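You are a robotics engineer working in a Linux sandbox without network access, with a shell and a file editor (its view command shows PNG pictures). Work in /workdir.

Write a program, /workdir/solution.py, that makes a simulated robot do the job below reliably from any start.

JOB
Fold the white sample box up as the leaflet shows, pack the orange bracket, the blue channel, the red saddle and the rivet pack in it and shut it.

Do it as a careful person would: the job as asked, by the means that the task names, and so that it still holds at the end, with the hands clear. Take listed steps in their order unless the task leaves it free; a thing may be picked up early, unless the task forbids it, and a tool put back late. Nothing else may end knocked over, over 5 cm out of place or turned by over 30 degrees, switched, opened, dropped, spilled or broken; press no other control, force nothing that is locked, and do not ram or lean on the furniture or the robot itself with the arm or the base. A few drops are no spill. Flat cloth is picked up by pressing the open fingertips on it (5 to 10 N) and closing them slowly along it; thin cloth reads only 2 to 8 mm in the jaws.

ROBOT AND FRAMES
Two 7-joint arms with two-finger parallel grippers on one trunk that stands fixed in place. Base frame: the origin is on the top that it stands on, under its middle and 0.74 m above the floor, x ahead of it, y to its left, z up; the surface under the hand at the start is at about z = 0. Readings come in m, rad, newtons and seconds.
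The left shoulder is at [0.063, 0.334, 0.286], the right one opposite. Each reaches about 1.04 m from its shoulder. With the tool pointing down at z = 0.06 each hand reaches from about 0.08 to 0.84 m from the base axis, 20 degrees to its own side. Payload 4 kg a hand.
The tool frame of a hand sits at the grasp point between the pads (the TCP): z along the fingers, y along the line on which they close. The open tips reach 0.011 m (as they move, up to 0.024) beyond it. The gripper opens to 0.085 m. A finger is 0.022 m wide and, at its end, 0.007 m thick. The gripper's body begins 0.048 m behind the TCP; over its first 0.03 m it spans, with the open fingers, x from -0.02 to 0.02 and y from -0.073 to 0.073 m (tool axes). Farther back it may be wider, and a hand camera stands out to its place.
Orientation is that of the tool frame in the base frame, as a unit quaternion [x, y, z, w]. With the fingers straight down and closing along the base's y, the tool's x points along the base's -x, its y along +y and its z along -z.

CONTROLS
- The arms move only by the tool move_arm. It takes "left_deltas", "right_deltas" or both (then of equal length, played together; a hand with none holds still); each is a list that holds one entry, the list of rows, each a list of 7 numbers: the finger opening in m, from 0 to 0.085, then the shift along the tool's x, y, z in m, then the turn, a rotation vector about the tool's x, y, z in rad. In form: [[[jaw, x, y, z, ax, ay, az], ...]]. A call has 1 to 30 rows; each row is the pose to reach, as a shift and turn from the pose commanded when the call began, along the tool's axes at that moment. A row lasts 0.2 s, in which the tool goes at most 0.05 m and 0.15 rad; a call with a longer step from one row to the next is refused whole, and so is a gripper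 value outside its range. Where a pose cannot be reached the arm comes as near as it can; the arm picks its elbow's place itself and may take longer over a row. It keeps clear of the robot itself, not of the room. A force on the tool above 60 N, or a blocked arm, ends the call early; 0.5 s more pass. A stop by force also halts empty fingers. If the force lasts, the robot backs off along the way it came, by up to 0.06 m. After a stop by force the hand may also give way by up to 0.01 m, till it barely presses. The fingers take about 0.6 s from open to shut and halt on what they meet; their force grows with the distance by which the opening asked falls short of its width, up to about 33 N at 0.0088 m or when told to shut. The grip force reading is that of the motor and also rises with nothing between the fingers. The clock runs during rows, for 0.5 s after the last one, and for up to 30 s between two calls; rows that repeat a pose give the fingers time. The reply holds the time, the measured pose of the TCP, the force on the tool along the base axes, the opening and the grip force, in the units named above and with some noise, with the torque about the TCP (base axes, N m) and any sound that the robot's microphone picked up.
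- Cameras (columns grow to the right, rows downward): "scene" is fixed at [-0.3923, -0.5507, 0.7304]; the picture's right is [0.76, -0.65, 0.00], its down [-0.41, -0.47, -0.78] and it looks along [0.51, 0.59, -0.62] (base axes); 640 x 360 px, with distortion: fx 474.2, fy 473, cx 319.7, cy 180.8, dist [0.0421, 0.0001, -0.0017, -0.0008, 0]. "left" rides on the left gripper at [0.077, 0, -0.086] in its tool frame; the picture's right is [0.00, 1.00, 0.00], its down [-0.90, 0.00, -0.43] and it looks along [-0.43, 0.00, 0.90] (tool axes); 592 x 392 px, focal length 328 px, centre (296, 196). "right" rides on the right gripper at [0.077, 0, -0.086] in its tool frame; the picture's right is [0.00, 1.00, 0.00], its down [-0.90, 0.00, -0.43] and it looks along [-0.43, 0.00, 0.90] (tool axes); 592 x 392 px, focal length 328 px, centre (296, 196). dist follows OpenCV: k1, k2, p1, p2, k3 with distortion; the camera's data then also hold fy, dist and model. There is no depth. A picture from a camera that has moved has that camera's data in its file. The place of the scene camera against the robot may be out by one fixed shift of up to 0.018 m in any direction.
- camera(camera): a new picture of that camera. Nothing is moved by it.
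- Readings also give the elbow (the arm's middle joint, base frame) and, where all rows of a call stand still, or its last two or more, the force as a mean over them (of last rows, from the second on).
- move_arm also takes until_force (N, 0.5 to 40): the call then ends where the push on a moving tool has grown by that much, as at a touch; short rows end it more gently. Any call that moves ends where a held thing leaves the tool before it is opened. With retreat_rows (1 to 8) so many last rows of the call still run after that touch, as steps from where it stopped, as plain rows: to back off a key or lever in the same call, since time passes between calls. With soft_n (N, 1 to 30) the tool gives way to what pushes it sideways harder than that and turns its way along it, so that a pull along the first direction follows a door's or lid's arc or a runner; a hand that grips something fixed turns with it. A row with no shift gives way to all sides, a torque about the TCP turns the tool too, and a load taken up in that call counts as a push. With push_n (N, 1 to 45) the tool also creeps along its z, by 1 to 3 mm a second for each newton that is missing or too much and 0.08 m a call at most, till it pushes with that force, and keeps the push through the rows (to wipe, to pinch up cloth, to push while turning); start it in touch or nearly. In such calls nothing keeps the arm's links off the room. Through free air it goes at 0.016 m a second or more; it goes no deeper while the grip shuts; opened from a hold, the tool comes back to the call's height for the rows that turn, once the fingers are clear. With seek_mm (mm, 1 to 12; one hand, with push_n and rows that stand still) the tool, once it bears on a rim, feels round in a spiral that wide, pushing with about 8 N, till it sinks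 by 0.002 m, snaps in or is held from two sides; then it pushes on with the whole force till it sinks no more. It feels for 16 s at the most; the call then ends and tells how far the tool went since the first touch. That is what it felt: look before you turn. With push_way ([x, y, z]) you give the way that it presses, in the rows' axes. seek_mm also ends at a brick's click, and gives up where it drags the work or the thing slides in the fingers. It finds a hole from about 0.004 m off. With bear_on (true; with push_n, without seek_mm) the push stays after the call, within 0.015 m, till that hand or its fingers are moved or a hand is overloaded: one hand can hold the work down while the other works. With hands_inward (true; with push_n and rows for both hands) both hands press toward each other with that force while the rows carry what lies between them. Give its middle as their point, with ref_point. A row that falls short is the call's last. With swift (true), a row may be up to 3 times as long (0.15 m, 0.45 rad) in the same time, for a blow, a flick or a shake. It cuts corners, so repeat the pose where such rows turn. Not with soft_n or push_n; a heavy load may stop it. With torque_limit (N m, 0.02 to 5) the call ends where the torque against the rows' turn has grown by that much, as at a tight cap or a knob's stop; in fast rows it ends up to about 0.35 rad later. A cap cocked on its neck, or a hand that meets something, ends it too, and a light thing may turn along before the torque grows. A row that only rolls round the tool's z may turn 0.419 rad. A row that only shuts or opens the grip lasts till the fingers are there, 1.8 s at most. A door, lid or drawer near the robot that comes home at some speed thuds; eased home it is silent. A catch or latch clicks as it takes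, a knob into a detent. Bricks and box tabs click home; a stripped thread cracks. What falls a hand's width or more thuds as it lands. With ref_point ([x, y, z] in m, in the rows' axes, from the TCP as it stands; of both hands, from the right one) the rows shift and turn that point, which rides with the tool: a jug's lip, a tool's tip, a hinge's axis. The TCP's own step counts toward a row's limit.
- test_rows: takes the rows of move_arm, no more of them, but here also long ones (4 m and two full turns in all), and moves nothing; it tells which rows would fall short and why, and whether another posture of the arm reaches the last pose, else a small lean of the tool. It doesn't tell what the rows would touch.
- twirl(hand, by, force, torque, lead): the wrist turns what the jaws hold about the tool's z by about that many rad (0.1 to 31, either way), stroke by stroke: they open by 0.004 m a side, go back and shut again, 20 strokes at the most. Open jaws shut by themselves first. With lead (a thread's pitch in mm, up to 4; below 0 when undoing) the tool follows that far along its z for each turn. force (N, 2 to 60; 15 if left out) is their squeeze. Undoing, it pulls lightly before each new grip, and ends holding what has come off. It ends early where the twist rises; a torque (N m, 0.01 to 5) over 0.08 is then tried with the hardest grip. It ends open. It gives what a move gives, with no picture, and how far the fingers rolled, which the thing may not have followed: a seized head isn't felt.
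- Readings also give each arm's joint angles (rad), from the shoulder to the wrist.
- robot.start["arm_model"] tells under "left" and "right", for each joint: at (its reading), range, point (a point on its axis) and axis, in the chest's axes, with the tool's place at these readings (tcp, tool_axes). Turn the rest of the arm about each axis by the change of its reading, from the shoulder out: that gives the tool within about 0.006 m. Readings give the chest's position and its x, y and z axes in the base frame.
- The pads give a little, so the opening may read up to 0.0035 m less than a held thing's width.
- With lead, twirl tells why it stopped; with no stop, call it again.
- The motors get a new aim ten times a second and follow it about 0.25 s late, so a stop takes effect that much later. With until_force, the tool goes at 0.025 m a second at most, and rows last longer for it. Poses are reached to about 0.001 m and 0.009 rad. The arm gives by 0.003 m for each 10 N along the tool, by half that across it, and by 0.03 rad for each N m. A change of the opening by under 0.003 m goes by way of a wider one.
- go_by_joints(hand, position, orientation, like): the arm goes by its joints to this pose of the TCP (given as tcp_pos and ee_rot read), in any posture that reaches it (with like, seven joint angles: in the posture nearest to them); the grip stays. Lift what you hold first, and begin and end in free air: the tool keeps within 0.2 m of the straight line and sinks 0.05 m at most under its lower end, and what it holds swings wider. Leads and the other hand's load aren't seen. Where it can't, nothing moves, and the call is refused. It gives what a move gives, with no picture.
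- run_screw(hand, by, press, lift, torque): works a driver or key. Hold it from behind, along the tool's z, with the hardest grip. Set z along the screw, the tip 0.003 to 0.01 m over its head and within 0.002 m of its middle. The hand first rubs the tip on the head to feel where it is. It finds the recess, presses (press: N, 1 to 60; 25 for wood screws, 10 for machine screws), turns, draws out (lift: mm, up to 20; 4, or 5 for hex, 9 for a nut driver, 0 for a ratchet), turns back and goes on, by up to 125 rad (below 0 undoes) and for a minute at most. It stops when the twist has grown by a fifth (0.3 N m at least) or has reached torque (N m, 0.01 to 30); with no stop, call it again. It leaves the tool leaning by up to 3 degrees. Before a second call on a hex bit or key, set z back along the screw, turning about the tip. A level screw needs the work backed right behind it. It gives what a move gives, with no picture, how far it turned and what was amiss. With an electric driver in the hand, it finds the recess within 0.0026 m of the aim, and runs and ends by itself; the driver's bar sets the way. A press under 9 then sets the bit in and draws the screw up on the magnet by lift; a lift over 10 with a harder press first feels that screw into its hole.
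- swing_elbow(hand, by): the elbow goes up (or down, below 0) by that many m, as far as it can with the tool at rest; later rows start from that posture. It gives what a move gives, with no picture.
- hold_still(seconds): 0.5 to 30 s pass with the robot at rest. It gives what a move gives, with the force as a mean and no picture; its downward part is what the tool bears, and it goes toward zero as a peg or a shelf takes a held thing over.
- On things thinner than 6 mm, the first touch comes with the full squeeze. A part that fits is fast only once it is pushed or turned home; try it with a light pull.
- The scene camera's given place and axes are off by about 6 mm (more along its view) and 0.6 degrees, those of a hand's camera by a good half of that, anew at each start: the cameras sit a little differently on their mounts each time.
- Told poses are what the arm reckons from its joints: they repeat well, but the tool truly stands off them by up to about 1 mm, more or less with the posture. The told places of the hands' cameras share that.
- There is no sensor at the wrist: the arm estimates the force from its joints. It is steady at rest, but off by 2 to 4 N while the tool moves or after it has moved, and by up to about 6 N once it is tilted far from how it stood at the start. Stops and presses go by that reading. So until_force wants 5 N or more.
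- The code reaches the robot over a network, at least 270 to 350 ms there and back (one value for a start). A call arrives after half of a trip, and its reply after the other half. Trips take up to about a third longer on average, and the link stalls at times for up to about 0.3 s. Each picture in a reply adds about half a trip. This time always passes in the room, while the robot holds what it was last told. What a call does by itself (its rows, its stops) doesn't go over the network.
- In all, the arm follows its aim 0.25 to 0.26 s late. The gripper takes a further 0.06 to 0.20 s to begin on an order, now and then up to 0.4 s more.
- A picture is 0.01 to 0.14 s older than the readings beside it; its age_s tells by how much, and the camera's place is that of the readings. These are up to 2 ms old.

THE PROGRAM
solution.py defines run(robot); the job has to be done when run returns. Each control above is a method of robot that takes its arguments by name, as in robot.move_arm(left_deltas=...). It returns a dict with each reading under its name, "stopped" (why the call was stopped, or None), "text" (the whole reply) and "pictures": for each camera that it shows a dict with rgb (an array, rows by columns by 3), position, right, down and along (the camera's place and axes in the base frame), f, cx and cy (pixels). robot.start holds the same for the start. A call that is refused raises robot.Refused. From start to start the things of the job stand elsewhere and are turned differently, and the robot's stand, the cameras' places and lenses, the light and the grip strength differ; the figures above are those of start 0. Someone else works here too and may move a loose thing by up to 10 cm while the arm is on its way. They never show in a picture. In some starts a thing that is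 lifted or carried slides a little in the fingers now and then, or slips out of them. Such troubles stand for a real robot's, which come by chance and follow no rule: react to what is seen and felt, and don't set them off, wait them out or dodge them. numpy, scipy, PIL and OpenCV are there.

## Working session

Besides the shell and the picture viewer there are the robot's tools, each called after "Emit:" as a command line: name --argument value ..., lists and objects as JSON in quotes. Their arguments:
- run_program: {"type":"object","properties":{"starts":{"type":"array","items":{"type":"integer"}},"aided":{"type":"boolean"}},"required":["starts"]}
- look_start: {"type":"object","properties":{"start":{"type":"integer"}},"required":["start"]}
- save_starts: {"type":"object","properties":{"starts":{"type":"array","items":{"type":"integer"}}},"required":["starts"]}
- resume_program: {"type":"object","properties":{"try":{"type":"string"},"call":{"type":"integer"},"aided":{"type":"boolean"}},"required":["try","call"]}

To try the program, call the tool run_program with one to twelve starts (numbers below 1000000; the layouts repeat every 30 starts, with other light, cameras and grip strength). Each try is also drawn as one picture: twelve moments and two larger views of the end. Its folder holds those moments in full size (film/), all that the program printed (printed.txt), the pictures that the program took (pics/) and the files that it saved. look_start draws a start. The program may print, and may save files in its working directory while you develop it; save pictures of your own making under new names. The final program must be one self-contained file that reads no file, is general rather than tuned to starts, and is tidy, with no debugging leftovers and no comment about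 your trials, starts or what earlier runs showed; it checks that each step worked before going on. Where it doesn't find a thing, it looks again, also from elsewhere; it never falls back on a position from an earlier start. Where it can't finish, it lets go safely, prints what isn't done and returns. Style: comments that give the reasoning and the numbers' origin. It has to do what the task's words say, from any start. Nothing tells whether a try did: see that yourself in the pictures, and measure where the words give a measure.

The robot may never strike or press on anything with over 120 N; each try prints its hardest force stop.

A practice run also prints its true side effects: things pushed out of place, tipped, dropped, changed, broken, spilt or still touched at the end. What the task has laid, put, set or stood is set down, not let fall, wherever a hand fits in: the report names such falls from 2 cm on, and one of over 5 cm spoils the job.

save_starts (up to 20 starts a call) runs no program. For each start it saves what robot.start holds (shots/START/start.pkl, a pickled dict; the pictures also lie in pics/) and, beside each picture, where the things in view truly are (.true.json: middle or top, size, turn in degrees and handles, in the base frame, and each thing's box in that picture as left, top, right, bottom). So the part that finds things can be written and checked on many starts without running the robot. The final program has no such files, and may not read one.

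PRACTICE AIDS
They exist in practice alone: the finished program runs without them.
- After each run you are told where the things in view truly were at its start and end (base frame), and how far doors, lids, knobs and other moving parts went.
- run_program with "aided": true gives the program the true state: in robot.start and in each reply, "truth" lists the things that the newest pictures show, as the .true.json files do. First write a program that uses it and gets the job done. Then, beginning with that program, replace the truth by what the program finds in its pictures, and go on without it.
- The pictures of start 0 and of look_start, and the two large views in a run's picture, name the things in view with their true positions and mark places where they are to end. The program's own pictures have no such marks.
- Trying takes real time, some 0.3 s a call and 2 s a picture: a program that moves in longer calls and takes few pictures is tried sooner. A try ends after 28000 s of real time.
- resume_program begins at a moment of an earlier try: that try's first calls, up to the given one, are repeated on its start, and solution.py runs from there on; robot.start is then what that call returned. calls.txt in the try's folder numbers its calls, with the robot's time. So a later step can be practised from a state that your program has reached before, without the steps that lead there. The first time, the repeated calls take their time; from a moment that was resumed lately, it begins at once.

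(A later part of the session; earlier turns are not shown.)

```bash
cd /workdir && cat dev/src/45_sight.py dev/src/50_strokes.py dev/dbg.py dev/build.sh dev/off.py
```

```text
# ---------------------------------------------------------------- seeing

CELL = 0.004                                # m; the table is mapped in such squares
MAP_FROM, MAP_SIZE = np.array([-0.3, -0.7]), (250, 350)


def cell_of(points):
    """The map's index of places, as a pair of arrays."""
    index = np.rint((np.asarray(points)[..., :2] - MAP_FROM) / CELL).astype(int)
    return tuple(np.moveaxis(np.clip(index, 0, np.subtract(MAP_SIZE, 1)), -1, 0))


def nudge(six):
    return pose(six[:3], Rotation.from_rotvec(six[3:]).as_matrix())


class View:
    """A hand camera's picture, with the robot itself masked out."""

    def __init__(self, hand, picture, mounts, tool, jaw, balls):
        self.hand, self.mounts = hand, mounts
        self.told = pose(picture["position"], np.transpose([picture[k] for k in ("right", "down", "along")]))
        self.focal, self.middle = picture["f"], np.array([picture["cx"], picture["cy"]]) - 0.5
        # The card is slightly warm in colour; this balance makes it grey.
        rgb = np.float32(picture["rgb"] / np.array([1.04, 1, 0.93]))
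        hue, self.colour, self.light = cv2.split(cv2.cvtColor(cv2.GaussianBlur(rgb, (0, 0), 0.8), cv2.COLOR_RGB2HSV))
        self.hue = wrap(hue - 100) + 100
        # Both the table and the card's cut edges are brown, so blue sets the white faces off
        # from them; its logarithm makes that contrast the same in light and shade.
        self.white = np.log(cv2.GaussianBlur(rgb[..., 2], (0, 0), 0.6) + 10)
        self.table = np.float32((self.colour > 0.25) & (np.abs(self.hue - 26) < 14) & (self.light > 20))
        self.clear = np.ones(hue.shape, np.float32)
        self.clear[290:] = 0        # the gripper's links fill the rows below
        for side in (1, -1):
            pad = itertools.product((-0.013, 0.014), side * (jaw / 2 + np.array([-0.003, 0.016])),
                                    (-0.02, tip_length(jaw) + 0.003))
            cv2.fillConvexPoly(self.clear, cv2.convexHull(np.int32(self.pixels(apply(tool, list(pad))))), 0)
        rays = unit(np.dstack([*(np.mgrid[:hue.shape[0], :hue.shape[1]][::-1] - self.middle[:, None, None]),
                               np.full(hue.shape, self.focal)])) @ self.told[:3, :3].T
        for ball in balls:
            line = ball[:3] - self.told[:3, 3]
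            self.clear[rays @ line > np.sqrt(max(line @ line - (ball[3] + 0.008) ** 2, 0))] = 0

    @property
    def camera(self):
        return self.told @ nudge(self.mounts[self.hand])

    def pixels(self, points):
        camera = self.camera
        local = (points - camera[:3, 3]) @ camera[:3, :3]
        return self.middle + self.focal * local[..., :2] / np.maximum(local[..., 2:], 0.001)

    def place(self, pixel, height):
        """The point at a height that a pixel shows."""
        camera = self.camera
        ray = camera[:3, :3] @ [*(pixel - self.middle), self.focal]
        return camera[:3, 3] + ray * (height - camera[2, 3]) / ray[2]


def sample(image, pixels):
    return map_coordinates(image, np.moveaxis(pixels, -1, 0)[::-1], order=1)


def table_map(views, height=0.0):
    """The plane at a height, from above: 1 where table shows there, -1 where it does not, 0 unseen."""
    places = np.dstack([*(np.mgrid[:MAP_SIZE[0], :MAP_SIZE[1]] * CELL + MAP_FROM[:, None, None]),
                        np.full(MAP_SIZE, height)])
    total, count = 0, 0
    for view in views:
        pixels = view.pixels(places)
        seen = sample(view.clear, pixels)
        total, count = total + seen * (2 * sample(view.table, pixels) - 1), count + seen
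    return total / np.maximum(count, 1)


def search_box(views, box):
    """Rough places of the box, one for each half turn: table just outside its edges, none just inside."""
    points, outward, normals = (a[::2] for a in box.at(np.eye(4)).edges())
    step = 0.007 * unit((outward - normals) * [1, 1, 0] + 1e-6)
    levels = np.rint(points[:, 2] / 0.02).astype(int)
    maps = {k: np.pad(table_map(views, k * 0.02), 70) for k in set(levels)}
    found = []
    for degrees in range(0, 360, 3):
        score = np.zeros(MAP_SIZE)
        for sign in (1, -1):
            shifts = np.rint(apply(turn(UP, degrees), points + sign * step) / CELL).astype(int) + 70
            for level, (i, j, _) in zip(levels, shifts):
                score += sign * maps[level][i:i + MAP_SIZE[0], j:j + MAP_SIZE[1]]
        found.append((score.max(), *(MAP_FROM + CELL * np.array(np.unravel_index(score.argmax(), MAP_SIZE))), degrees))
    best = max(found)
    rival = max(f for f in found if abs(wrap(f[3] - best[3])) > 90)
    return [box.at(on_table(*f[1:])) for f in (best, rival)]


def rims(view, box, names=PANELS):
    """Where a view should show white card next to brown.

    A cut edge has a rim on each face. If the edge is turned toward the camera, the rim on the face
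    in view counts, and the other one too where card lies behind it. If it is turned away, only
    the first one does, and only against the table. Gives the edge points' indices, their faces
    (1 inner, -1 outer), their pixels, and the directions from white to brown in the picture.
    """
    points, outward, normals = (np.tile(a, (2, 1)) for a in box.edges(names))
    index, face = np.arange(len(points)) % (len(points) // 2), np.repeat([1, -1], len(points) // 2)
    normals = normals * face[:, None]
    points = points + normals * HALF * MM
    eye = view.camera[:3, 3]
    toward = unit(eye - points)
    face_shown, edge_shown = (normals * toward).sum(1), (outward * toward).sum(1)
    brown = unit(outward * face_shown[:, None] - normals * edge_shown[:, None])
    hidden, backed = box.sight(eye, points - brown * 2 * MM)
    covered, on_card = box.sight(eye, points + brown * 4 * MM)
    pixels = view.pixels(points)
    valid = np.where(edge_shown > 0.45, backed, (face_shown > 0.3) & ~on_card & ~covered)
    valid &= ~hidden & (sample(view.clear, pixels) > 0.99)
    along = unit(view.pixels(points + np.cross(normals, outward) * MM) - pixels + 1e-9)
    across = along[:, ::-1] * [1, -1]
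    across *= np.sign(((view.pixels(points + brown * MM) - pixels) * across).sum(1))[:, None]
    return index[valid], face[valid], pixels[valid], across[valid]


def contrast(view, pixels, across, offsets):
    """The fall from white to brown at offsets across rims, averaged a little along them."""
    places = pixels[:, None] + offsets[:, None] * across[:, None]
    places = places + np.array([-2, 0, 2])[:, None, None, None] * (across[:, None, ::-1] * [1, -1])
    inner, outer = places - across[:, None], places + across[:, None]
    clear = (sample(view.clear, inner) * sample(view.clear, outer)).min(0) > 0.99
    return (sample(view.white, inner) - sample(view.white, outer)).mean(0) * clear


def match_rims(view, box, reach):
    """Pairs the rims with the edges within reach (pixels) of them; also gives how far off each is."""
    index, face, pixels, across = rims(view, box)
    offsets = np.arange(-reach, reach + 0.1, 0.25)
    falls = contrast(view, pixels, across, offsets)
    off = offsets[(falls * (1 - 0.3 * np.abs(offsets) / reach)).argmax(1)]
    found = falls.max(1) > 0.2        # white against table gives about 0.7, a crease's shadow 0.1
    return (index[found], face[found], (pixels + off[:, None] * across)[found], across[found]), np.where(found, off, 99)


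def fit_box(views, box, creases=(), calibrate=False):
    """Fits the box's place and the given creases to the pictures, and the cameras' mounts if asked.

    Gives the box and the share of its rims that the pictures show where they should be.
    """
    mounts, first = views[0].mounts, box

    def build(x):
        if calibrate:
            mounts.update(zip(HANDS, x[-12:].reshape(2, 6) * MM))
        return first.at(first.frame @ on_table(x[0] * MM, x[1] * MM, x[2])).folded(
            {name: first.angles[name] + change for name, change in zip(creases, x[3:])})

    def misses(x):
        points, _, normals = build(x).edges()
        out = [((view.pixels(points[i] + normals[i] * face[:, None] * HALF * MM) - target) * across).sum(1)
               for view, (i, face, target, across) in zip(views, matches)]
        return np.concatenate(out + [x / spread])

    # What the pictures leave open stays as it was: mm and degrees, then mm and mrad of the mounts.
    spread = np.array([20, 20, 10] + [10] * len(creases) + [8, 8, 8, 15, 15, 15] * 2 * calibrate)
    x = np.zeros(len(spread))
    for reach in (10, 5, 3):
        matches = [match_rims(view, build(x), reach)[0] for view in views]
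        x = least_squares(misses, x, loss="cauchy", f_scale=reach / 5, max_nfev=12).x
    box = build(x)
    off = np.concatenate([match_rims(view, box, 4)[1] for view in views])
    return box, (np.abs(off) < 2).sum() / max(len(off), 40)


def scan_crease(views, box, name, angles, shown=None):
    """The box with that angle of one crease at which the pictures show its panel's rims best."""
    def score(angle):
        trial = box.folded({name: angle})
        return sum(np.clip(contrast(view, *rims(view, trial, shown or [name])[2:], np.array([-1.0, 0, 1])).max(1) - 0.1,
                           -0.1, 0.3).sum() for view in views)
    return box.folded({name: float(max(angles, key=score))})


# ---------------------------------------------------------------- strokes
# A stroke is a list of (tool pose, jaw, pace). Those below are given in a crease's frame: origin
# on the table under the crease, x outward over the flat panel, z up; lengths are in mm.

def face_at(x, y, z, axes):
    """The shut fingers with their inward-facing side at x and their lowest corner at z."""
    tool = tip_at(MM * np.array([x, y, z]), axes)
    tool[0, 3] += MM * x - apply(tool, finger_corners()[::2])[:, 0].min()
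    return tool


def bite(axes, y, length, start, end, squeeze):
    """Presses the fingers' narrow side on a panel's edge and carries it up from start to end degrees.

    The fingers are too blunt to get under the card, so friction has to lift it. The arm gives
    about 0.5 mm for each newton, so a squeeze of 6.5 mm makes the 12 N that a flat edge needs;
    the steeper the panel, the less it takes.
    """
    def edge(angle):
        return length * cosd(angle) + HALF * sind(angle) - squeeze * np.interp(angle, (25, 60), (1, 0.2))
    stroke = [(face_at(length + 5, y, 6, axes), 0, EASY), (face_at(length + 5, y, -0.6, axes), 0, SLOW),
              (face_at(edge(start), y, -0.4, axes), 0, SLOW), (face_at(edge(start), y, -0.4, axes), 0, SLOW)]
    return stroke + [(face_at(edge(a), y, length * (sind(a) - sind(start)), axes), 0, SLOW)
                     for a in np.linspace(start, end, int((end - start) * length / 160) + 1)[1:]]


def press_over(axes, y, radius, angles):
    """Leads the fingers' lower edge over the back of a panel that is past upright."""
    return [(face_at(radius * cosd(a) + HALF * sind(a), y, HALF + radius * sind(a) - HALF * cosd(a), axes), 0, SLOW)
            for a in angles]


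def ear_sweep(axes, end, side_angle, angles):
    """Leads the shut fingers round an ear's crease, on its outer face, in its side wall's frame."""
    wall = turn((0, -1, 0), side_angle, (0, 0, HALF * MM))
    stroke = []
    for angle in angles:
        ear = wall @ turn((end, 0, 0), angle, MM * np.array([0, end * EAR_AT, HALF]))
        point, inward = apply(ear, MM * np.array([12, end * (EAR_AT + 32), 0])), ear[:3, 2]
        tool = tip_at(point, axes)
        # A leaning finger meets the ear's upper edge, 20 mm higher, before its tip touches.
        corners = apply(tool, np.vstack([finger_corners(), finger_corners()[1::2] - UP * 0.014]))
        tool[:3, 3] -= inward * ((corners - point) @ inward).max()
        stroke.append((tool, 0, 2 * SLOW))
    return stroke


# ---- dev only
import json,pickle,time as _time
_log=open('log.txt','w')
def print(*a):
    a=[x.replace(', ',',') if isinstance(x,str) else x for x in a]
    _log.write(' '.join(str(np.round(x,4).tolist()) if isinstance(x,np.ndarray) else (f'{x:.4g}' if isinstance(x,float) else str(x)) for x in a)+'\n'); _log.flush()
SH={'left side':'LS','right side':'RS','left front ear':'LF','right front ear':'RF','left back ear':'LB','right back ear':'RB','front wall':'FW','wall top':'WT','inner wall':'IW','back wall':'BW','lid':'LID','lid flap':'FL','left lid wing':'LW','right lid wing':'RW'}
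TRUTH={}
class Spy:
    def __init__(s,r): s.r=r; s.start=r.start; s.Refused=r.Refused; s.n=0; s.pics=[]; s.last=None
    def __getattr__(s,name):
        def f(**kw):
            s.n+=1
            r=getattr(s.r,name)(**kw)
            if name=='camera':
                s.pics.append((s.n,kw['camera'],r['pictures'][kw['camera']],r.get('truth'),getattr(s,'last',None)))
                for t in r.get('truth') or []: TRUTH[t['name']]=t
            elif name!='test_rows':
                s.last={k:v for k,v in r.items() if k not in('pictures','text','truth')}
                ex=[l for l in r['text'].split('\n') if not l.startswith(('left_','right_','chest','time','stops so far')) and 'joints allow' not in l]
                if name=='go_by_joints':
                    d=np.abs(np.array(kw['like'])-r[kw['hand']+'_joint angles']).max()
                    if d>0.3: print('   POSTURE',kw['hand'],np.round(kw['like'],2),r[kw['hand']+'_joint angles'])
                if ex: print(f'   [{s.n} {name}]',' / '.join(ex)[:400])
            return r
        return f
def state(robot,tag='',cams=('scene',)):
    T={}
    for cam in cams:
        r=robot.camera(camera=cam); T.update({t['name']:t for t in r['truth']})
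    b=T.get('white sample box',{})
    print(f'#{robot.n}',tag,'|',','.join(str(round(x*1000)) for x in b.get('centre',[])),b.get('yaw'),b.get('tilt'),' '.join(f"{v}={T['white sample box '+k]['now']:.0f}" for k,v in SH.items() if 'white sample box '+k in T and abs(T['white sample box '+k]['now'])>0.9))
    return T
def rep(g,tag,hands=HANDS):
    print('  ',tag,*[f"{h[0]} e={((g.tool(h)-g.aim[h])[:3,3]*1000).round(1).tolist()} F={g.force(h).tolist()} w={g.width(h)}" for h in hands])
def run(robot):
    robot=Spy(robot)
    if 'arm_model' not in robot.start: robot.start['arm_model']=ARM_MODEL
    for t in robot.start.get('truth') or []: TRUTH[t['name']]=t
    try: test(robot)
    except Exception:
        import traceback; print(traceback.format_exc()[-900:])
    finally: pickle.dump(robot.pics,open('pics.pkl','wb'))
ARM_MODEL={'left': {'at': [0.62308, 0.49323, -0.02653, 1.39015, 0.01326, 1.25873, 2.49111], 'range': [[-3.05433, 3.05433], [-2.19911, 2.19911], [-3.05433, 3.05433], [0.03491, 2.53073], [-3.05433, 3.05433], [-2.04204, 2.04204], [-3.05433, 3.05433]], 'point': [[0.06, 0.33, -0.1283], [0.0631, 0.3344, 0.0], [0.1477, 0.2814, 0.1853], [0.2248, 0.2182, 0.3707], [0.3788, 0.093, 0.3068], [0.4589, 0.0318, 0.2742], [0.4587, 0.0317, 0.1068]], 'axis': [[0.0, 0.0, -1.0], [0.5836, 0.812, 0.0], [0.3844, -0.2763, 0.8808], [0.6024, 0.7981, -0.0126], [0.7572, -0.5764, -0.3072], [0.6057, 0.7957, 0.0001], [-0.0001, 0.0003, -1.0]], 'slides': [False, False, False, False, False, False, False], 'tcp': [0.4587, 0.0317, -0.0353], 'tool_axes': [[-1.0, 0.0002, 0.0001], [0.0002, 1.0, 0.0003], [-0.0001, 0.0003, -1.0]]}, 'right': {'at': [-0.88244, 0.7477, -1.61111, 1.72892, 0.75136, 1.48248, 2.31588], 'range': [[-3.05433, 3.05433], [-2.19911, 2.19911], [-3.05433, 3.05433], [0.03491, 2.53073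], [-3.05433, 3.05433], [-2.04204, 2.04204], [-3.05433, 3.05433]], 'point': [[0.06, -0.33, -0.1283], [0.0558, -0.3334, 0.0], [0.1418, -0.4479, 0.1543], [0.2295, -0.555, 0.3129], [0.3671, -0.3989, 0.2988], [0.4386, -0.3213, 0.2894], [0.4385, -0.3213, 0.1219]], 'axis': [[0.0, 0.0, 1.0], [0.7723, 0.6353, 0.0], [-0.432, 0.5251, -0.7332], [-0.4965, 0.5402, 0.6794], [-0.6754, -0.7321, 0.0885], [-0.735, 0.6781, -0.0007], [-0.0003, 0.0007, 1.0]], 'slides': [False, False, False, False, False, False, False], 'tcp': [0.4385, -0.3214, -0.0201], 'tool_axes': [[-1.0, 0.0, -0.0003], [0.0, 1.0, -0.0007], [0.0003, -0.0007, -1.0]]}}
PIVOTS={'':('centre',0,0),' back wall':('pivot',59,0),' front wall':('pivot',-59,0),' left side':('pivot',0,96.5),' right side':('pivot',0,-96.5)}
def true_box(T):
    A=[];B=[]
    for k,(f,u,v) in PIVOTS.items():
        if 'white sample box'+k in T: A.append([u/1000,v/1000]); B.append(T['white sample box'+k][f][:2])
    A=np.array(A);B=np.array(B); a,b=A-A.mean(0),B-B.mean(0)
    t=np.degrees(np.arctan2((a[:,0]*b[:,1]-a[:,1]*b[:,0]).sum(),(a*b).sum())) if len(A)>2 else T['white sample box']['yaw']+90
    F=on_table(0,0,t); F[:2,3]=B.mean(0)-F[:2,:2]@A.mean(0); return F
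#!/bin/bash
cd /workdir; cat dev/src/*.py > dev/lib.py
if [ -n "$1" ]; then cat dev/lib.py dev/dbg.py "$@" > solution.py; else cp dev/lib.py solution.py; fi
python3 -m py_compile solution.py
# offline helpers
import sys,pickle,glob,json,time,os
sys.path.insert(0,'/workdir/dev')
src=''.join(open(f).read() for f in sorted(glob.glob('/workdir/dev/src/*.py'))); open('/workdir/dev/lib.py','w').write(src)
from lib import *
from fake import Fake
TN={n:'white sample box '+n.replace('flap','lid flap').replace(' wing',' lid wing') for n in PANELS if n!='base'}
BP=json.load(open('/workdir/dev/boxposes.json'))
def mkview(x,mounts,g=Rig(Fake(3))):
    g.now=x[4]; h=x[1]
    balls=np.vstack([MAST_BALLS,g.arms[other(h)].balls(g.joints(other(h))),g.arms[h].balls(g.joints(h))[len(HAND_BALLS):]]+[a.foot for a in g.arms.values()])
    v=View(h,x[2],mounts,g.tool(h),g.width(h),balls); v.rgb=x[2]['rgb']; v.truth={t['name']:t for t in x[3] or []}; v.n=x[0]; return v
def views_of(run,want=None,mounts=None):
    mounts=mounts if mounts is not None else {h:np.zeros(6) for h in HANDS}
    return [mkview(x,mounts) for x in pickle.load(open(f'/workdir/runs/{run}/pics.pkl','rb')) if x[1]!='scene' and x[4] and (want is None or x[0] in want)]
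def draw(v,box=None,k=2):
    im=cv2.resize((v.rgb[:,:,::-1]*(0.55+0.45*v.clear[...,None])).astype(np.uint8),None,fx=k,fy=k,interpolation=cv2.INTER_CUBIC)
    if box:
        i,f,p,a=rims(v,box); off=match_rims(v,box,4)[1]
        for q,o in zip(p,off): cv2.circle(im,tuple(int(t) for t in (q+.5)*k),1,(0,255,0) if abs(o)<2 else (0,0,255),-1)
    cv2.putText(im,str(v.n),(5,25),0,.8,(0,255,255),2); return im
def sheet(ims,n=2,scale=1):
    ims=list(ims)
    while len(ims)%n: ims.append(ims[0]*0)
    cv2.imwrite('/workdir/v/a.png',cv2.resize(np.vstack([np.hstack(ims[i:i+n]) for i in range(0,len(ims),n)]),None,fx=scale,fy=scale,interpolation=cv2.INTER_AREA))
def xyh(F): return [round(float(v),1) for v in (F[0,3]*1000,F[1,3]*1000,heading(F))]
```

```bash
cd /workdir && cat dev/t0.py
```

```text
def crease(u,v,way): return on_table(u*MM,v*MM,way)
def placed(F,stroke): return [(F@t,j,p) for t,j,p in stroke]
def hover(tool,h): return tool@pose(UP*max(0,h+0.03-tool[2,3])/tool[2,2])
def keys(stroke,top,n=4):
    t=[stroke[i][0] for i in np.linspace(0,len(stroke)-1,n).astype(int)]
    return [hover(t[0],top)]+t+[hover(t[-1],top)]
def holds(spots,away):
    return [tip_at(MM*np.array([x,y,3.]),hand_axes(away+c,(l*cosd(away+a),l*sind(away+a)))) for l in (15,25,35) for x,y in spots for a in (0,-40,40,-80,80) for c in (0,-70,70)]
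def pair(g,F,works,hs,top=0.09):
    W=F@np.array([keys(w,top) for w in works]); H=F@np.array([[hover(t,top),t] for t in hs])
    best=None
    for h in HANDS:
        e,q,b=g.rate(h,W); e2,q2,b2=g.rate(other(h),H)
        s=np.minimum(np.minimum(e[:,None],e2),gap(b[:,None],b2[None])/AMPLE)
        i,j=np.unravel_index((s-0.1*np.arange(len(e))[:,None]/len(e)-0.1*np.arange(len(e2))/len(e2)).argmax(),s.shape)
        val=s[i,j]-0.1*i/len(e)-0.1*j/len(e2)+(W[i,1,1,3]-H[j,1,1,3])*np.sign(g.arms[h].shoulder[1])*2
        if best is None or val>bv: bv=val; best=(s[i,j],h,i,H[j,1],{h:(W[i,0],q[i,0]),other(h):(H[j,0],q2[j,0])})
    print('pair',best[:3],best[3][:3,2])
    return best
def press(g,h,touch,newtons):
    g.move(h,[(raised(touch,0.006),0,FAST/2)]); f0=g.force(h)[2]; depth=0.0105
    for k in range(3):
        g.move(h,[(raised(touch,-depth),0,SLOW)]); f=g.force(h)[2]-f0
        print('   press',depth,f,g.force(h))
        if f>newtons-6: return
        depth+=(newtons-f)*0.0003
def begin(g,F,works,hs,top=0.09):
    s,h,i,hold,goals=pair(g,F,works,hs,top)
    if s<0: raise Trouble('no plan')
    g.travel(goals,top-0.04)
    press(g,other(h),hold,25)
    return h,i
def leave(g,hands=HANDS,top=0.09):
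    for h in hands: g.move(h,[(hover(g.aim[h],top),g.jaw[h],FAST/2)])
LEANS=[(0,0),(0,12),(0,-12),(-10,0),(-10,12),(-10,-12)]
def do_side(g,robot,B,s,wait):
    F=B@crease(0,96.5*s,90*s)
    opts=[(hand_axes(c,l),y) for l in LEANS for y in (0,) for c in (0,180)]
    last=lambda a,y:bite(a,y,39,16,90,3)+press_over(a,y,27,np.linspace(90,133,9))
    h,i=begin(g,F,[last(*o) for o in opts],holds([(-100,0)],180)); a,y=opts[i]
    for st in (bite(a,y,39,0,24,6.5),bite(a,y,39,6,44,4.5)):
        g.move(h,placed(F,st)); rep(g,'bite')
    g.move(h,placed(F,last(a,y))); g.wait(wait); rep(g,'over',[h]); state(robot,'over',[h])
    g.move(h,placed(F,press_over(a,y,27,np.linspace(133,90,5))+[(face_at(20,y,27,a),0,SLOW)]))
    leave(g,[h,other(h)])
    return true_box(state(robot,'side done'))
def do_ear(g,robot,B,s,end,over,wait):
    F=B@crease(0,96.5*s,90*s)
    opts=[hand_axes(c,l) for l in [(0,0),(0,12),(0,-12),(-12,0),(12,0)] for c in range(0,360,45)]
    st=lambda a:ear_sweep(a,end,80,np.linspace(-20,over,18))
    h,i=begin(g,F,[st(o) for o in opts],holds([(-140,0),(-140,25),(-140,-25)],180)); a=opts[i]
    s0=placed(F,st(a)); g.move(h,[(s0[0][0],0,EASY)]+s0); g.wait(wait); rep(g,'ear',[h]); state(robot,f'ear over {over} {wait}',[other(h),'scene'])
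    g.move(h,s0[:7:-1])
    leave(g,[h,other(h)])
    return true_box(state(robot,'ear done'))
def brief(robot,g,tag,h,cams=('scene',)):
    T=state(robot,f"{tag} e={((g.tool(h)-g.aim[h])[:3,3]*1000).round(1).tolist()} F={g.force(h).tolist()} w={g.width(h)}",cams); return T
def arc(a,R,angles,pace=SLOW): return [(face_at(R*cosd(t),0,R*sind(t)-0.4,a),0,pace) for t in angles]
def lift(g,robot,h,F,a,L,end,sq=6.0):
    g.move(h,placed(F,[(face_at(L+6,0,6,a),0,2*EASY),(face_at(L+6,0,-0.6,a),0,SLOW),(face_at(L-sq,0,-0.4,a),0,SLOW)]))
    e=(np.linalg.inv(F)@g.tool(h)-np.linalg.inv(F)@g.aim[h])[:3,3]/MM
    R=L-sq+e[0]-sq; print('   edge',L-sq+e[0],e,g.force(h))
    g.move(h,placed(F,arc(a,R,np.linspace(0,end,int(end*R/57/3.5)+2),2*SLOW))); brief(robot,g,'bite',h)
def do_side(g,robot,B,s,wait,over=150):
    F=B@crease(0,96.5*s,90*s)
    opts=[hand_axes(c,l) for l in LEANS for c in (0,180)]
    last=lambda a:bite(a,0,39,16,90,3)+press_over(a,0,27,np.linspace(90,over,10))
    h,i=begin(g,F,[last(o) for o in opts],holds([(-100,0)],180)); a=opts[i]
    lift(g,robot,h,F,a,39,55)
    st=last(a); g.move(h,placed(F,[(face_at(44,0,20,a),0,EASY)])); state(robot,'rest')
    g.move(h,placed(F,[(t,j,2*SLOW) for t,j,p in st])); g.wait(wait); brief(robot,g,'over',h,[h])
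    g.move(h,placed(F,[(face_at(-15,0,35,a),0,EASY),(face_at(20,0,35,a),0,EASY)]))
    leave(g,[h,other(h)])
    return true_box(state(robot,'side done'))
def do_ear(g,robot,B,s,end,over,wait):
    F=B@crease(0,96.5*s,90*s)
    opts=[hand_axes(c,l) for l in [(0,0),(0,12),(0,-12),(-12,0),(12,0)] for c in range(0,360,45)]
    st=lambda a:ear_sweep(a,end,85,np.linspace(-45,over,18))
    h,i=begin(g,F,[st(o) for o in opts],holds([(-140,0),(-140,25),(-140,-25)],180)); a=opts[i]
    s0=placed(F,st(a)); g.move(h,[(s0[0][0],0,2*EASY)]+[(t,j,EASY) for t,j,p in s0]); g.wait(wait); brief(robot,g,f'ear over {over} {wait}',h,[other(h)])
    g.move(h,[(t,j,EASY) for t,j,p in s0[:9:-1]])
    leave(g,[h,other(h)])
    return true_box(state(robot,'ear done'))
def across(c,x,z,jaw,l=0,y=0,pace=2*SLOW,ly=0):
    ax=hand_axes(c,(l,ly)); return (pose(MM*np.array([x,y,z])-ax[:,2]*tip_length(jaw*MM),ax),jaw*MM,pace)
def solo(g,h,F,works,top=0.09,jump=True):
    W=F@np.array([keys(w,top,6) for w in works]); e,q,b=g.rate(h,W)
    s=np.minimum(e,gap(b,g.arms[other(h)].balls(g.joints(other(h))))/AMPLE); i=s.argmax(); print('solo',h,e.round(2),s.round(2))
    if s[i]<0: raise Trouble('no room')
    if jump: g.jump(h,W[i,0],q[i,0])
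    return i
def do_side(g,robot,B,s,wait,over=150):
    F=B@crease(0,96.5*s,90*s)
    opts=[hand_axes(c,l) for l in LEANS[:3] for c in (0,180)]
    T=lambda a,x,z:(tip_at(MM*np.array([x,0,z]),a),0,2*SLOW)
    last=lambda a:bite(a,0,39,16,90,3)+press_over(a,0,32,np.linspace(90,125,5))+[T(a,39*cosd(over)+3,39*sind(over)+2.8-2.8)]
    h,i=begin(g,F,[last(o) for o in opts],holds([(-110,0)],180)); a=opts[i]
    lift(g,robot,h,F,a,39,55)
    st=last(a); g.move(h,placed(F,[(face_at(44,0,20,a),0,EASY)]+[(t,j,2*SLOW) for t,j,p in st])); g.wait(wait); brief(robot,g,'over',h,[other(h)])
    g.move(h,placed(F,[(t,j,2*SLOW) for t,j,p in press_over(a,0,30,np.linspace(142,65,8))]))
    leave(g,[h,other(h)])
    return true_box(state(robot,'side done'))
def ear_low(yaw,end,angles,side=82,r=36,h=5.5,tilt=(0,0)):
    out=[]
    for an in angles:
        wall=turn((0,-1,0),np.interp(an,(70,130),(side,90)),(0,0,HALF*MM))
        ear=wall@turn((end,0,0),an,MM*np.array([0,end*EAR_AT,HALF]))
        p,inward=apply(ear,MM*np.array([h,end*(EAR_AT+r),0])),ear[:3,2]
        p[2]=max(p[2],0.007)
        ax=hand_axes(yaw+end*15,-7*inward[:2]+tilt)
        tool=tip_at(p,ax); tool[:3,3]-=inward*[1,1,0]*((apply(tool,finger_corners())-p)@inward).max()
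        out.append((tool,0,EASY))
    return out
def do_ear(g,robot,B,s,end,over,wait,nudge=False):
    F=B@crease(0,96.5*s,90*s); an=np.linspace(-36,over,19)
    opts=[(y,t) for t in ((0,0),(0,-9),(0,9),(-6,-9),(-6,9)) for y in (0,180,30,-30,150,210)]
    h,i=begin(g,F,[ear_low(o,end,an,tilt=t) for o,t in opts],holds([(-120,0),(-120,25),(-120,-25)],180)); a,t=opts[i]
    s0=placed(F,ear_low(a,end,an,tilt=t)); s0=[(s0[0][0],0,2*EASY)]+s0
    g.move(h,s0)
    g.wait(wait); brief(robot,g,f'ear over {over} {wait}',h,[other(h)])
    back=ear_low(a,end,np.linspace(over,65,9),90,tilt=t)
    if nudge:
        ax=hand_axes(a,t); back+=[(face_at(12,end*82,25,ax),0,EASY),(face_at(12,end*40,25,ax),0,EASY),(face_at(-0.5,end*40,25,ax),0,SLOW),(face_at(12,end*40,25,ax),0,SLOW)]
    g.move(h,placed(F,back))
    leave(g,[h,other(h)])
    return true_box(state(robot,'ear done'))
def do_front(g,robot,B):
    F=B@crease(-59,0,180)
    opts=[hand_axes(c,l) for l in LEANS[:1] for c in (0,180)]
    work=lambda a:bite(a,0,83,0,24,6.5)+[(face_at(-30,0,50,a),0,SLOW)]
    h,i=begin(g,F,[work(a) for a in opts],holds([(-98,0)],180),top=0.11); a=opts[i]
    lift(g,robot,h,F,a,83.5,50,5.8)
    g.move(h,placed(F,[(face_at(90,0,15,a),0,EASY)]))
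    g.move(h,placed(F,[(face_at(83*cosd(an)-2 if an<70 else 72*cosd(an),0,83*sind(an)-11,a),0,2*SLOW) for an in (20,30,40,50,60,75,90)])); g.wait(2); brief(robot,g,'90',h)
    g.move(h,placed(F,[(face_at(70,0,60,a),0,EASY),(face_at(70,0,100,a),0,EASY)])); brief(robot,g,'rest',h)
    return h
def do_crimp(g,robot,B,h):
    F=B@crease(-59,0,180)
    crimp=lambda c:[across(c,52,75,36),across(c,52,40,36),across(c,44,38,18),across(c,38,35,4),across(c,38,35,0),across(c,40,25,0,-12)]
    c=(90,-90)[solo(g,h,F,[crimp(c) for c in (90,-90)],0.1)]
    g.move(h,placed(F,crimp(c))); brief(robot,g,f'crimp',h,[h])
    g.move(h,placed(F,[across(c,33,39,0),across(c,33,40,20),across(c,33,85,30)])); brief(robot,g,'rest',h,[h])
def do_push(g,robot,B,h,P,first=1,jump=True):
    F=B@crease(-59,0,180)
    st=lambda c:[across(c,x,z,0,l) for x,z,l in P]
    c=(0,180)[solo(g,h,F,[st(c) for c in (0,180)],0.1,jump)]
    g.move(h,placed(F,st(c)[:first]))
    for k in range(first,len(P)):
        g.move(h,placed(F,[st(c)[k]])); brief(robot,g,f'{P[k]}',h,[other(h)])
        if np.linalg.norm(g.force(h))>40: break
def carry(g,robot,B,h,x,y,hd):
    C=crease(-59,0,180); h0=heading(B); d=wrap(hd-h0)
    way=[on_table(*(B[:2,3]*(1-s)+np.array([x,y])*s),h0+d*s)@C for s in np.linspace(0,1,9)]
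    st=lambda c:[placed(f,[across(c,-3.5,18,0,pace=EASY)])[0] for f in way]
    c=(90,-90)[solo(g,h,np.eye(4),[st(c) for c in (90,-90)],0.07)]
    g.move(h,placed(way[0],[across(c,-3.5,60,36),across(c,-3.5,18,36)])); g.grip(h,0)
    g.move(h,st(c)); g.grip(h,0.03); leave(g,[h])
    return true_box(state(robot,'carried'))
def do_tip(g,robot,B):
    F=B@crease(59,0,180)
    opts=[hand_axes(c,l) for l in LEANS[:3] for c in (0,180)]
    P=lambda a,R,t,p=EASY:(face_at(R*cosd(t+6),0,1.5+R*sind(t+6),a),0,p)
    work=lambda a:[P(a,128,0),P(a,115.5,0,SLOW)]+[P(a,115.5,t) for t in np.linspace(0,91,14)]
    h,i=begin(g,F,[work(a) for a in opts],holds([(-24,0)],180)[30:],top=0.13); a=opts[i]
    g.move(h,placed(F,work(a))); g.wait(4); brief(robot,g,'tipped',h)
    g.move(h,placed(F,[P(a,116,t) for t in np.linspace(90,48,7)]+[P(a,135,48,SLOW)]))
    leave(g,[h,other(h)],0.13)
    state(robot,'tip done')
def lid_box(T):
    A=[];B=[]
    for k,(u,v) in {' back wall':(59,0),' lid':(98,0),' lid flap':(206,0)}.items():
        if 'white sample box'+k in T: A.append([u/1000,v/1000]); B.append(T['white sample box'+k]['pivot'][:2])
    A=np.array(A);B=np.array(B); a,b=A-A.mean(0),B-B.mean(0)
    t=np.degrees(np.arctan2((a[:,0]*b[:,1]-a[:,1]*b[:,0]).sum(),(a*b).sum()))
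    F=on_table(0,0,t); F[:2,3]=B.mean(0)-F[:2,:2]@A.mean(0); return F
def do_flat(g,robot,F,L,over,hold,wait=4):
    opts=[hand_axes(c,l) for l in LEANS for c in (0,180)]
    T=lambda a,x,z:(tip_at(MM*np.array([x,0,z]),a),0,2*SLOW)
    last=lambda a:bite(a,0,L,16,90,3)+press_over(a,0,L-6,np.linspace(90,125,5))+[T(a,L*cosd(over)+3,L*sind(over))]
    h,i=begin(g,F,[last(o) for o in opts],holds([(hold,0)],180),top=0.13); a=opts[i]
    lift(g,robot,h,F,a,L,55)
    st=last(a); g.move(h,placed(F,[(face_at(L+5,0,20,a),0,EASY)]+[(t,j,2*SLOW) for t,j,p in st])); g.wait(wait); brief(robot,g,'over',h,[other(h)])
    g.move(h,placed(F,[(t,j,2*SLOW) for t,j,p in press_over(a,0,L-8,np.linspace(over-8,65,8))]))
    leave(g,[h,other(h)],0.13)
    return lid_box(state(robot,'flat done',('scene',h)))
def do_flap(g,robot,B,over):
    F=B@crease(206,0,0); L=31
    def last(c):
        a=hand_axes(c,(0,0)); 
        return bite(a,0,L,16,90,3)+[press_over(hand_axes(c,(0,0)),0,r,[t])[0] for t,r in ((90,25),(105,25),(120,25))]+[(tip_at(MM*np.array([L*cosd(over)+6,0,L*sind(over)+1]),a),0,SLOW)]
    h,i=begin(g,F,[last(c) for c in (0,180)],[tip_at(MM*np.array([-55,42*k,3.]),hand_axes(c*k,(lx,ly*k))) for k in (1,-1) for lx,ly in ((-10,30),(-15,35)) for c in (90,120,60)],top=0.13); c=(0,180)[i]; a=hand_axes(c)
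    o=other(h); g.move(o,[(raised(g.aim[o],-0.007),0,SLOW)])
    lift(g,robot,h,F,a,L,55,7.5)
    st=last(c); g.move(h,placed(F,[(face_at(L+5,0,20,a),0,EASY)]+[(t,j,2*SLOW) for t,j,p in st])); g.wait(4); brief(robot,g,'over',h,[other(h)])
    g.move(h,placed(F,[(t,j,2*SLOW) for t,j,p in press_over(a,0,L-6,np.linspace(over-8,60,8))]))
    leave(g,[h,other(h)],0.13)
    return lid_box(state(robot,'flat done',('scene',h)))
def tip_back(g,robot,B,h):
    F=B@crease(59,0,180)
    P=lambda c,t,up=0:(tip_at(MM*np.array([112*cosd(t)-42*sind(t)+3,0,1.5+up+118*sind(t)+41*cosd(t)]),hand_axes(c)),0,EASY)
    st=lambda c:[P(c,46,10)]+[P(c,t) for t in np.linspace(46,10,7)]
    c=(0,180)[solo(g,h,F,[st(c) for c in (0,180)],0.13)]
    g.move(h,placed(F,st(c))); leave(g,[h],0.15)
def corner_at(x,y,z,axes,sign=-1):
    t=pose(np.zeros(3),axes); c=apply(t,finger_corners()[::2]); c=c[np.argsort(-sign*c[:,0])[:2]]
    t[:3,3]=MM*np.array([x,y,z])-[c[:,0].mean(),c[:,1].mean(),c[:,2].min()]; return t
def do_shut(g,robot,B,over=3):
    F=B@crease(59,0,0)
    def P(y,b,l,out=0,extra=0):
        t=b+l; x=39*cosd(b)+108*cosd(t)+1.5*sind(t)+out; z=1.5+39*sind(b)+108*sind(t)-1.5*cosd(t)
        x-=10*cosd(max(t,90)); z-=10*sind(max(t,90))
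        return (face_at(x,y,z-extra,hand_axes(0)),0,EASY)
    way=[(44,0,15),(44,0),(50,0),(60,0),(70,3),(80,10),(86,20),(86,35),(86,50),(86,60),(85,72),(85,80),(85,86),(87,89),(90,90),(90,90,0,5),(90,90,0,12),(90,90,0,22)]
    st=lambda c:[P(c,*w) for w in way]
    hs=[corner_at(-109.5+over,65*k,46,hand_axes(180,(-17,25*k)),1) for k in (1,-1)]
    h,i=begin(g,F,[st(c)[:13] for c in (30,-30)],hs,top=0.15); c=(30,-30)[i]
    g.move(h,placed(F,st(c)[:9]))
    for k in range(9,len(way)):
        g.move(h,placed(F,[st(c)[k]])); brief(robot,g,f'{way[k]}',h,[other(h)])
        if k==13: leave(g,[other(h)],0.1)
    g.wait(30); g.wait(30)
    leave(g,[h],0.16); state(robot,'free',('scene','left')); g.wait(20); state(robot,'later',('scene','left'))
def lid_pt(b,l,r,f=None,d=0):
    t=b+l; p=np.array([39*cosd(b)+r*cosd(t),1.5+39*sind(b)+r*sind(t)])
    if f is not None: t+=f; p+=d*np.array([cosd(t),sind(t)])
    return p+1.5*np.array([sind(t),-cosd(t)])
def do_crease(g,robot,F,L,over,hs,sq=6,extra=0):
    def last(c):
        a=hand_axes(c,(0,0)); return bite(a,0,L,16,over,3)
    h,i=begin(g,F,[last(c) for c in (0,180)],hs,top=0.13); c=(0,180)[i]; a=hand_axes(c)
    o=other(h)
    if extra: g.move(o,[(raised(g.aim[o],-extra),0,SLOW)])
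    lift(g,robot,h,F,a,L,55,sq)
    st=last(c); g.move(h,placed(F,[(face_at(L+5,0,20,a),0,EASY)]+[(t,j,2*SLOW) for t,j,p in st])); brief(robot,g,'over',h,[other(h)])
    g.move(h,placed(F,[(face_at(L,0,18,a),0,2*SLOW)]))
    leave(g,[h,other(h)],0.13)
    return lid_box(state(robot,'flat done',('scene',h)))
def do_tuck(g,robot,B):
    F=B@crease(59,0,0); h,o='right','left'
    def P(b,l,r,out=0,extra=0,lean=0):
        x,z=lid_pt(b,l,r) if b+l>=90 else lid_pt(b,l,108)-[0,10]
        return (corner_at(x+out,0,z-extra,hand_axes(0,(lean,0))),0,EASY)
    def Q(l,f,d=24,out=0):
        x,z=lid_pt(90,l,108,f,d); return (corner_at(x-out,0,z,hand_axes(180,(-20,0)),1),0,2*SLOW)
    st=[P(44,0,0,15),P(44,0,0),P(60,0,0),P(75,5,0),P(85,10,95),P(90,20,80),P(90,35,60,lean=5),P(90,50,48,lean=10)]
    hs=[tip_at(MM*np.array([-122,60*k,42.5]),hand_axes(c,(-8,20*k))) for k in (1,-1) for c in (180,)]
    begin(g,F,[st],hs,top=0.15)
    g.move(h,placed(F,st)); brief(robot,g,'50',h,[o])
    g.move(o,[(F@pose((-0.03,0,0.03))@np.linalg.inv(F)@raised(g.aim[o],0.012),0,EASY)][:0]+[(raised(g.aim[o],0.016),0,EASY)]+placed(F,[Q(70,50,out=25)]))
    g.move(h,placed(F,[P(90,60,45,lean=10),P(90,70,45,0,2,lean=10)])); T=brief(robot,g,'70',h,[o])
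    F=true_box(T)@crease(59,0,0)
    g.move(o,placed(F,[Q(70,f) for f in (45,60,75)])); brief(robot,g,'f75',o,[o])
    g.move(o,placed(F,[Q(70,f) for f in (90,100,110)])); brief(robot,g,'f110',o,[o])
    for l,q in ((76,(-103,47)),(83,(-105,44.5))):
        g.play({h:g.path(h,placed(F,[(P(90,l,45,0,4,lean=10)[0],0,0.0015)])),o:g.path(o,placed(F,[(corner_at(q[0],0,q[1],hand_axes(180,(-20,0)),1),0,0.002)]))}); brief(robot,g,f'l{l}',h,[o])
    g.move(o,placed(F,[(corner_at(-130,0,60,hand_axes(180,(-20,0)),1),0,2*SLOW)])); brief(robot,g,'left off',h,[o])
    for e in (4,9,14):
        g.move(h,placed(F,[(P(90,90,45,-2,e,lean=10)[0],0,SLOW)])); brief(robot,g,f'down {e}',h,[o])
    g.wait(8)
    for e in (3,-1,-5,-12,-40):
        g.move(h,placed(F,[(P(90,90,45,-2,e,lean=10)[0],0,SLOW)])); brief(robot,g,f'up {e}',h,[o])
    g.wait(20); state(robot,'later',[o])
def do_tuck2(g,robot,B,h='right',o='left',y=0):
    F=B@crease(59,0,0)
    def P(b,l,r,out=0,extra=0,lean=0,yy=y,ly=0):
        x,z=lid_pt(b,l,r) if b+l>=90 else lid_pt(b,l,108)-[0,10]
        return (corner_at(x+out,yy,z-extra,hand_axes(0,(lean,ly))),0,EASY)
    def Q(l,f,out=0,low=8):
        x,z=lid_pt(90,l,108,f,31); return (corner_at(x-out+low*0.1,y,z-low,hand_axes(180,(-6,0)),1),0,2*SLOW)
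    st=[P(44,0,0,15),P(44,0,0),P(60,0,0),P(75,5,0),P(85,10,95),P(90,20,70,lean=5),P(90,35,45,lean=10),P(90,48,26,0,1,lean=15),P(90,60,22,-2,3,lean=15)]
    hs=[tip_at(MM*np.array([-122,60*k,42.5]),hand_axes(c,(-8,20*k))) for k in (1,-1) for c in (180,)]
    begin(g,F,[st],hs,top=0.15)
    g.move(h,placed(F,st)); brief(robot,g,'60',h,[o])
    g.move(o,[(raised(g.aim[o],0.016),0,EASY)]+placed(F,[Q(60,46,out=12,low=30),Q(60,46,out=12)]))
    T=brief(robot,g,'front',h,[o]); l=T['white sample box lid']['now']
    F=true_box(T)@crease(59,0,0)
    g.move(o,placed(F,[Q(l,46,8),Q(l,46),Q(l+2,65)])); brief(robot,g,'f65',o,[o])
    g.move(o,placed(F,[Q(l+4,80,-2),Q(65,92,-4)])); brief(robot,g,'f92',o,[o]); rep(g,'')
    g.move(o,placed(F,[Q(68,102,-4)])); brief(robot,g,'f102',o,[o]); rep(g,'')
```

```bash
cd /workdir && cat dev/t.py; echo -------; cat dev/t_056.py; echo ------; sed -n '/^def test/,$p' runs/040_start3/solution.py; echo -----; sed -n '/^def test/,$p' runs/055_start3/solution.py; cat dev/fake.py dev/lay.py dev/last.sh
```

```text
def viewpoint(target,axes,distance):
    return pose(target-axes@(np.array([0.077,0,-0.086])+distance*np.array([-sind(14),0,cosd(14)])),axes)
def test(robot):
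    g=Rig(robot); B=true_box(TRUTH)
    g.play({h:g.path(h,[(raised(g.aim[h],0.35-g.aim[h][2,3]),0,FAST)])*1 for h in HANDS})
    for h in HANDS:
        g.travel({other(h):g.rest(other(h))},0.1)
        s=1 if h=='left' else -1
        for way in (60,0,-60,-120,-180):
            for d,l in ((0.36,(0,0)),(0.2,(10,-10*s))):
                t=viewpoint(apply(B,[0,0,0] if d>.3 else [-0.08,0.06*s,0]),hand_axes(way*s,l),d)
                e,q,b=g.rate(h,[[t]])
                if e[0]>0.3: g.travel({h:(t,q[0,0])},0.04); state(robot,f'{way} {d}',[h])
-------
def test(robot):
    g=Rig(robot); h,o='right','left'
    for k in ('left front ear','right front ear','wall top','inner wall','left back ear','right back ear','left side','right side','front wall'): SH.pop(k)
    B=true_box(state(robot,'',('scene','left','right')))
    F=B@crease(59,0,0); Fi=np.linalg.inv(F)
    c=apply(Fi@g.tool(o),finger_corners()[::2])/MM; print(c.round(1))
    L=lambda x,z,l=-6,p=SLOW:(corner_at(x,0,z,hand_axes(180,(l,0)),1),0,p)
    def P(b,l,r,out=0,extra=0,lean=0,yy=0,ly=0,p=EASY):
        x,z=lid_pt(b,l,r); return (corner_at(x+out,yy,z-extra,hand_axes(0,(lean,ly))),0,p)
    for e in (6,):
        g.move(h,placed(F,[P(90,90,25,-1,e,-6,p=SLOW)])); brief(robot,g,f'down {e}',h,[o])
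    g.wait(6)
    for e in (2,0,-2,-5,-12):
        g.move(h,placed(F,[P(90,90,25,-1,e,-6,p=SLOW)])); brief(robot,g,f'up {e}',h,[o])
    g.wait(5); state(robot,'later',[o])
    g.wait(20); state(robot,'later',[o])
------
def test(robot):
    g=Rig(robot); B=true_box(state(robot)); h='right'; o='left'
    for k in ('left back ear','right back ear'): SH.pop(k)
    F=B@crease(-59,0,180)
    g.aim[h]=raised(g.aim[h],-0.0025)
    g.move(h,[(raised(g.aim[h],-0.007),0,SLOW)])
    leave(g,[o])
    opts=[[across(90,-6,z,j,0,62+(z-12)*np.tan(np.radians(l)),ly=l) for z,j in ((55,36),(14,36))] for l in (22,)]
    i=solo(g,o,F,opts,0.1)
    g.move(o,placed(F,opts[i])); brief(robot,g,'astride',o,[o])
    for x,j in ((-5,16),(-3.5,10),(-3.5,7)):
        g.move(o,placed(F,[across(90,x,14,j,0,63,ly=22)]*2)); brief(robot,g,f'pinch {j}',o,[o])
    ax=(np.linalg.inv(F)@g.aim[h])[:3,:3]; c=0 if ax[0,0]>0 else 180
    g.move(h,placed(F,[across(c,-26,12,0),across(c,-30,55,0,y=-25),across(c,-10,55,0,y=-25)])); brief(robot,g,f'above',h,[o])
    for z in (42,38,34,30,26,22):
        g.move(h,placed(F,[across(c,-10,z,0,y=-25)])); brief(robot,g,f'top {z}',h,[o])
    leave(g,[h]); g.grip(o,0.036); leave(g,[o]); brief(robot,g,f'free',h,[o,h])
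-----
def test(robot):
    g=Rig(robot); h,o='right','left'
    for k in ('left front ear','right front ear','wall top','inner wall','left back ear','right back ear','left side','right side','front wall'): SH.pop(k)
    B=true_box(state(robot,'',('scene','left','right')))
    F=B@crease(59,0,0); Fi=np.linalg.inv(F)
    c=apply(Fi@g.tool(o),finger_corners()[::2])/MM; print(c.round(1))
    L=lambda x,z,l=-6,p=SLOW:(corner_at(x,0,z,hand_axes(180,(l,0)),1),0,p)
    def P(b,l,r,out=0,extra=0,lean=0,yy=0,ly=0,p=EASY):
        x,z=lid_pt(b,l,r); return (corner_at(x+out,yy,z-extra,hand_axes(0,(lean,ly))),0,p)
    g.move(o,placed(F,[L(-105,46,-9)])); brief(robot,g,'down',o,[o])
    for l,e,k in ((72,3,6),(76,5,3),(80,6,0)):
        g.move(h,placed(F,[P(90,l,22,-1,e,k,p=SLOW)])); brief(robot,g,f'l{l}',h,[o])
    g.move(o,placed(F,[L(-108,47,-10),L(-150,60,-22,EASY)])); brief(robot,g,'left off',h,[o])
    for e in (8,13):
        g.move(h,placed(F,[P(90,90,22,-1,e,-6,p=SLOW)])); brief(robot,g,f'down {e}',h,[o])
    g.wait(6)
    for e in (4,1,-1,-3,-8):
        g.move(h,placed(F,[P(90,90,22,-1,e,-6,p=SLOW)])); brief(robot,g,f'up {e}',h,[o])
    g.wait(20); state(robot,'later',[o])
import pickle,sys,os,builtins
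class Fake:
    def __init__(s,n=3): s.start=pickle.load(open(f'/workdir/shots/{n}/start.pkl','rb'))
def load(path='/workdir/solution.py'):
    os.chdir('/tmp'); ns={}; exec(compile(open(path).read(),path,'exec'),ns); ns['print']=builtins.print; return ns
import json,glob,numpy as np,cv2
def truth(n):
    T={}
    for f in glob.glob(f'/workdir/shots/{n}/pics/*.true.json'):
        d=json.load(open(f))
        for t in (d if isinstance(d,list) else d.get('things',d)): T[t['name']]=t
    return T
if __name__=='__main__':
    BP=json.load(open('dev/boxposes.json'))
    W,H=260,170; im=np.full((H*6,W*5,3),255,np.uint8)
    half=[(-145,90),(-105,97),(-106,133),(106,133),(106,97),(110,97),(142,122),(200,122),(206,86),(237,77)]
    out=np.array(half+[(u,-v) for u,v in half[::-1]])/1000
    for n in range(30):
        T=truth(n); ox,oy=(n%5)*W,(n//5)*H
        P=lambda p:(int(ox+W/2-p[1]*200),int(oy+115-p[0]*200))
        def poly(pts,c,yaw,col,fill=False):
            a=np.radians(yaw); R=np.array([[np.cos(a),-np.sin(a)],[np.sin(a),np.cos(a)]])
            q=np.array([P(R@p+c[:2]) for p in np.array(pts)])
            cv2.fillPoly(im,[q],col) if fill else cv2.polylines(im,[q],True,col)
        b=BP[str(n)] if isinstance(BP,dict) else BP[n]
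        poly(out,np.array(b[:2]),np.degrees(b[2]),(0,0,0))
        for k,col in {'orange bracket':(0,140,255),'blue channel':(255,0,0),'red saddle':(0,0,220),'rivet pack':(0,200,200)}.items():
            if k in T:
                s=np.array(T[k]['size'][:2])/2; poly([s*[1,1],s*[1,-1],s*[-1,-1],s*[-1,1]],np.array(T[k]['centre']),T[k]['yaw'],col,True)
        if 'leaflet' in T: poly([(-.21,-.105),(.21,-.105),(.21,.105),(-.21,.105)],np.array(T['leaflet']['centre']),T['leaflet']['yaw'],(0,160,0))
        for y in(-.33,0,.33): cv2.circle(im,P((0.06*(y!=0),y)),9,(128,128,128),-1)
        cv2.rectangle(im,(ox,oy),(ox+W,oy+H),(200,200,200)); cv2.putText(im,str(n),(ox+3,oy+15),0,.5,(0,0,0))
        print(n,[k for k in T if not k.startswith('white') and k not in('orange bracket','blue channel','red saddle','rivet pack','leaflet')],end=' ')
    cv2.imwrite('v/lay.png',im)
#!/bin/bash
date; d=$(ls -d /workdir/runs/* | tail -1); echo $d; cat $d/log.txt
```

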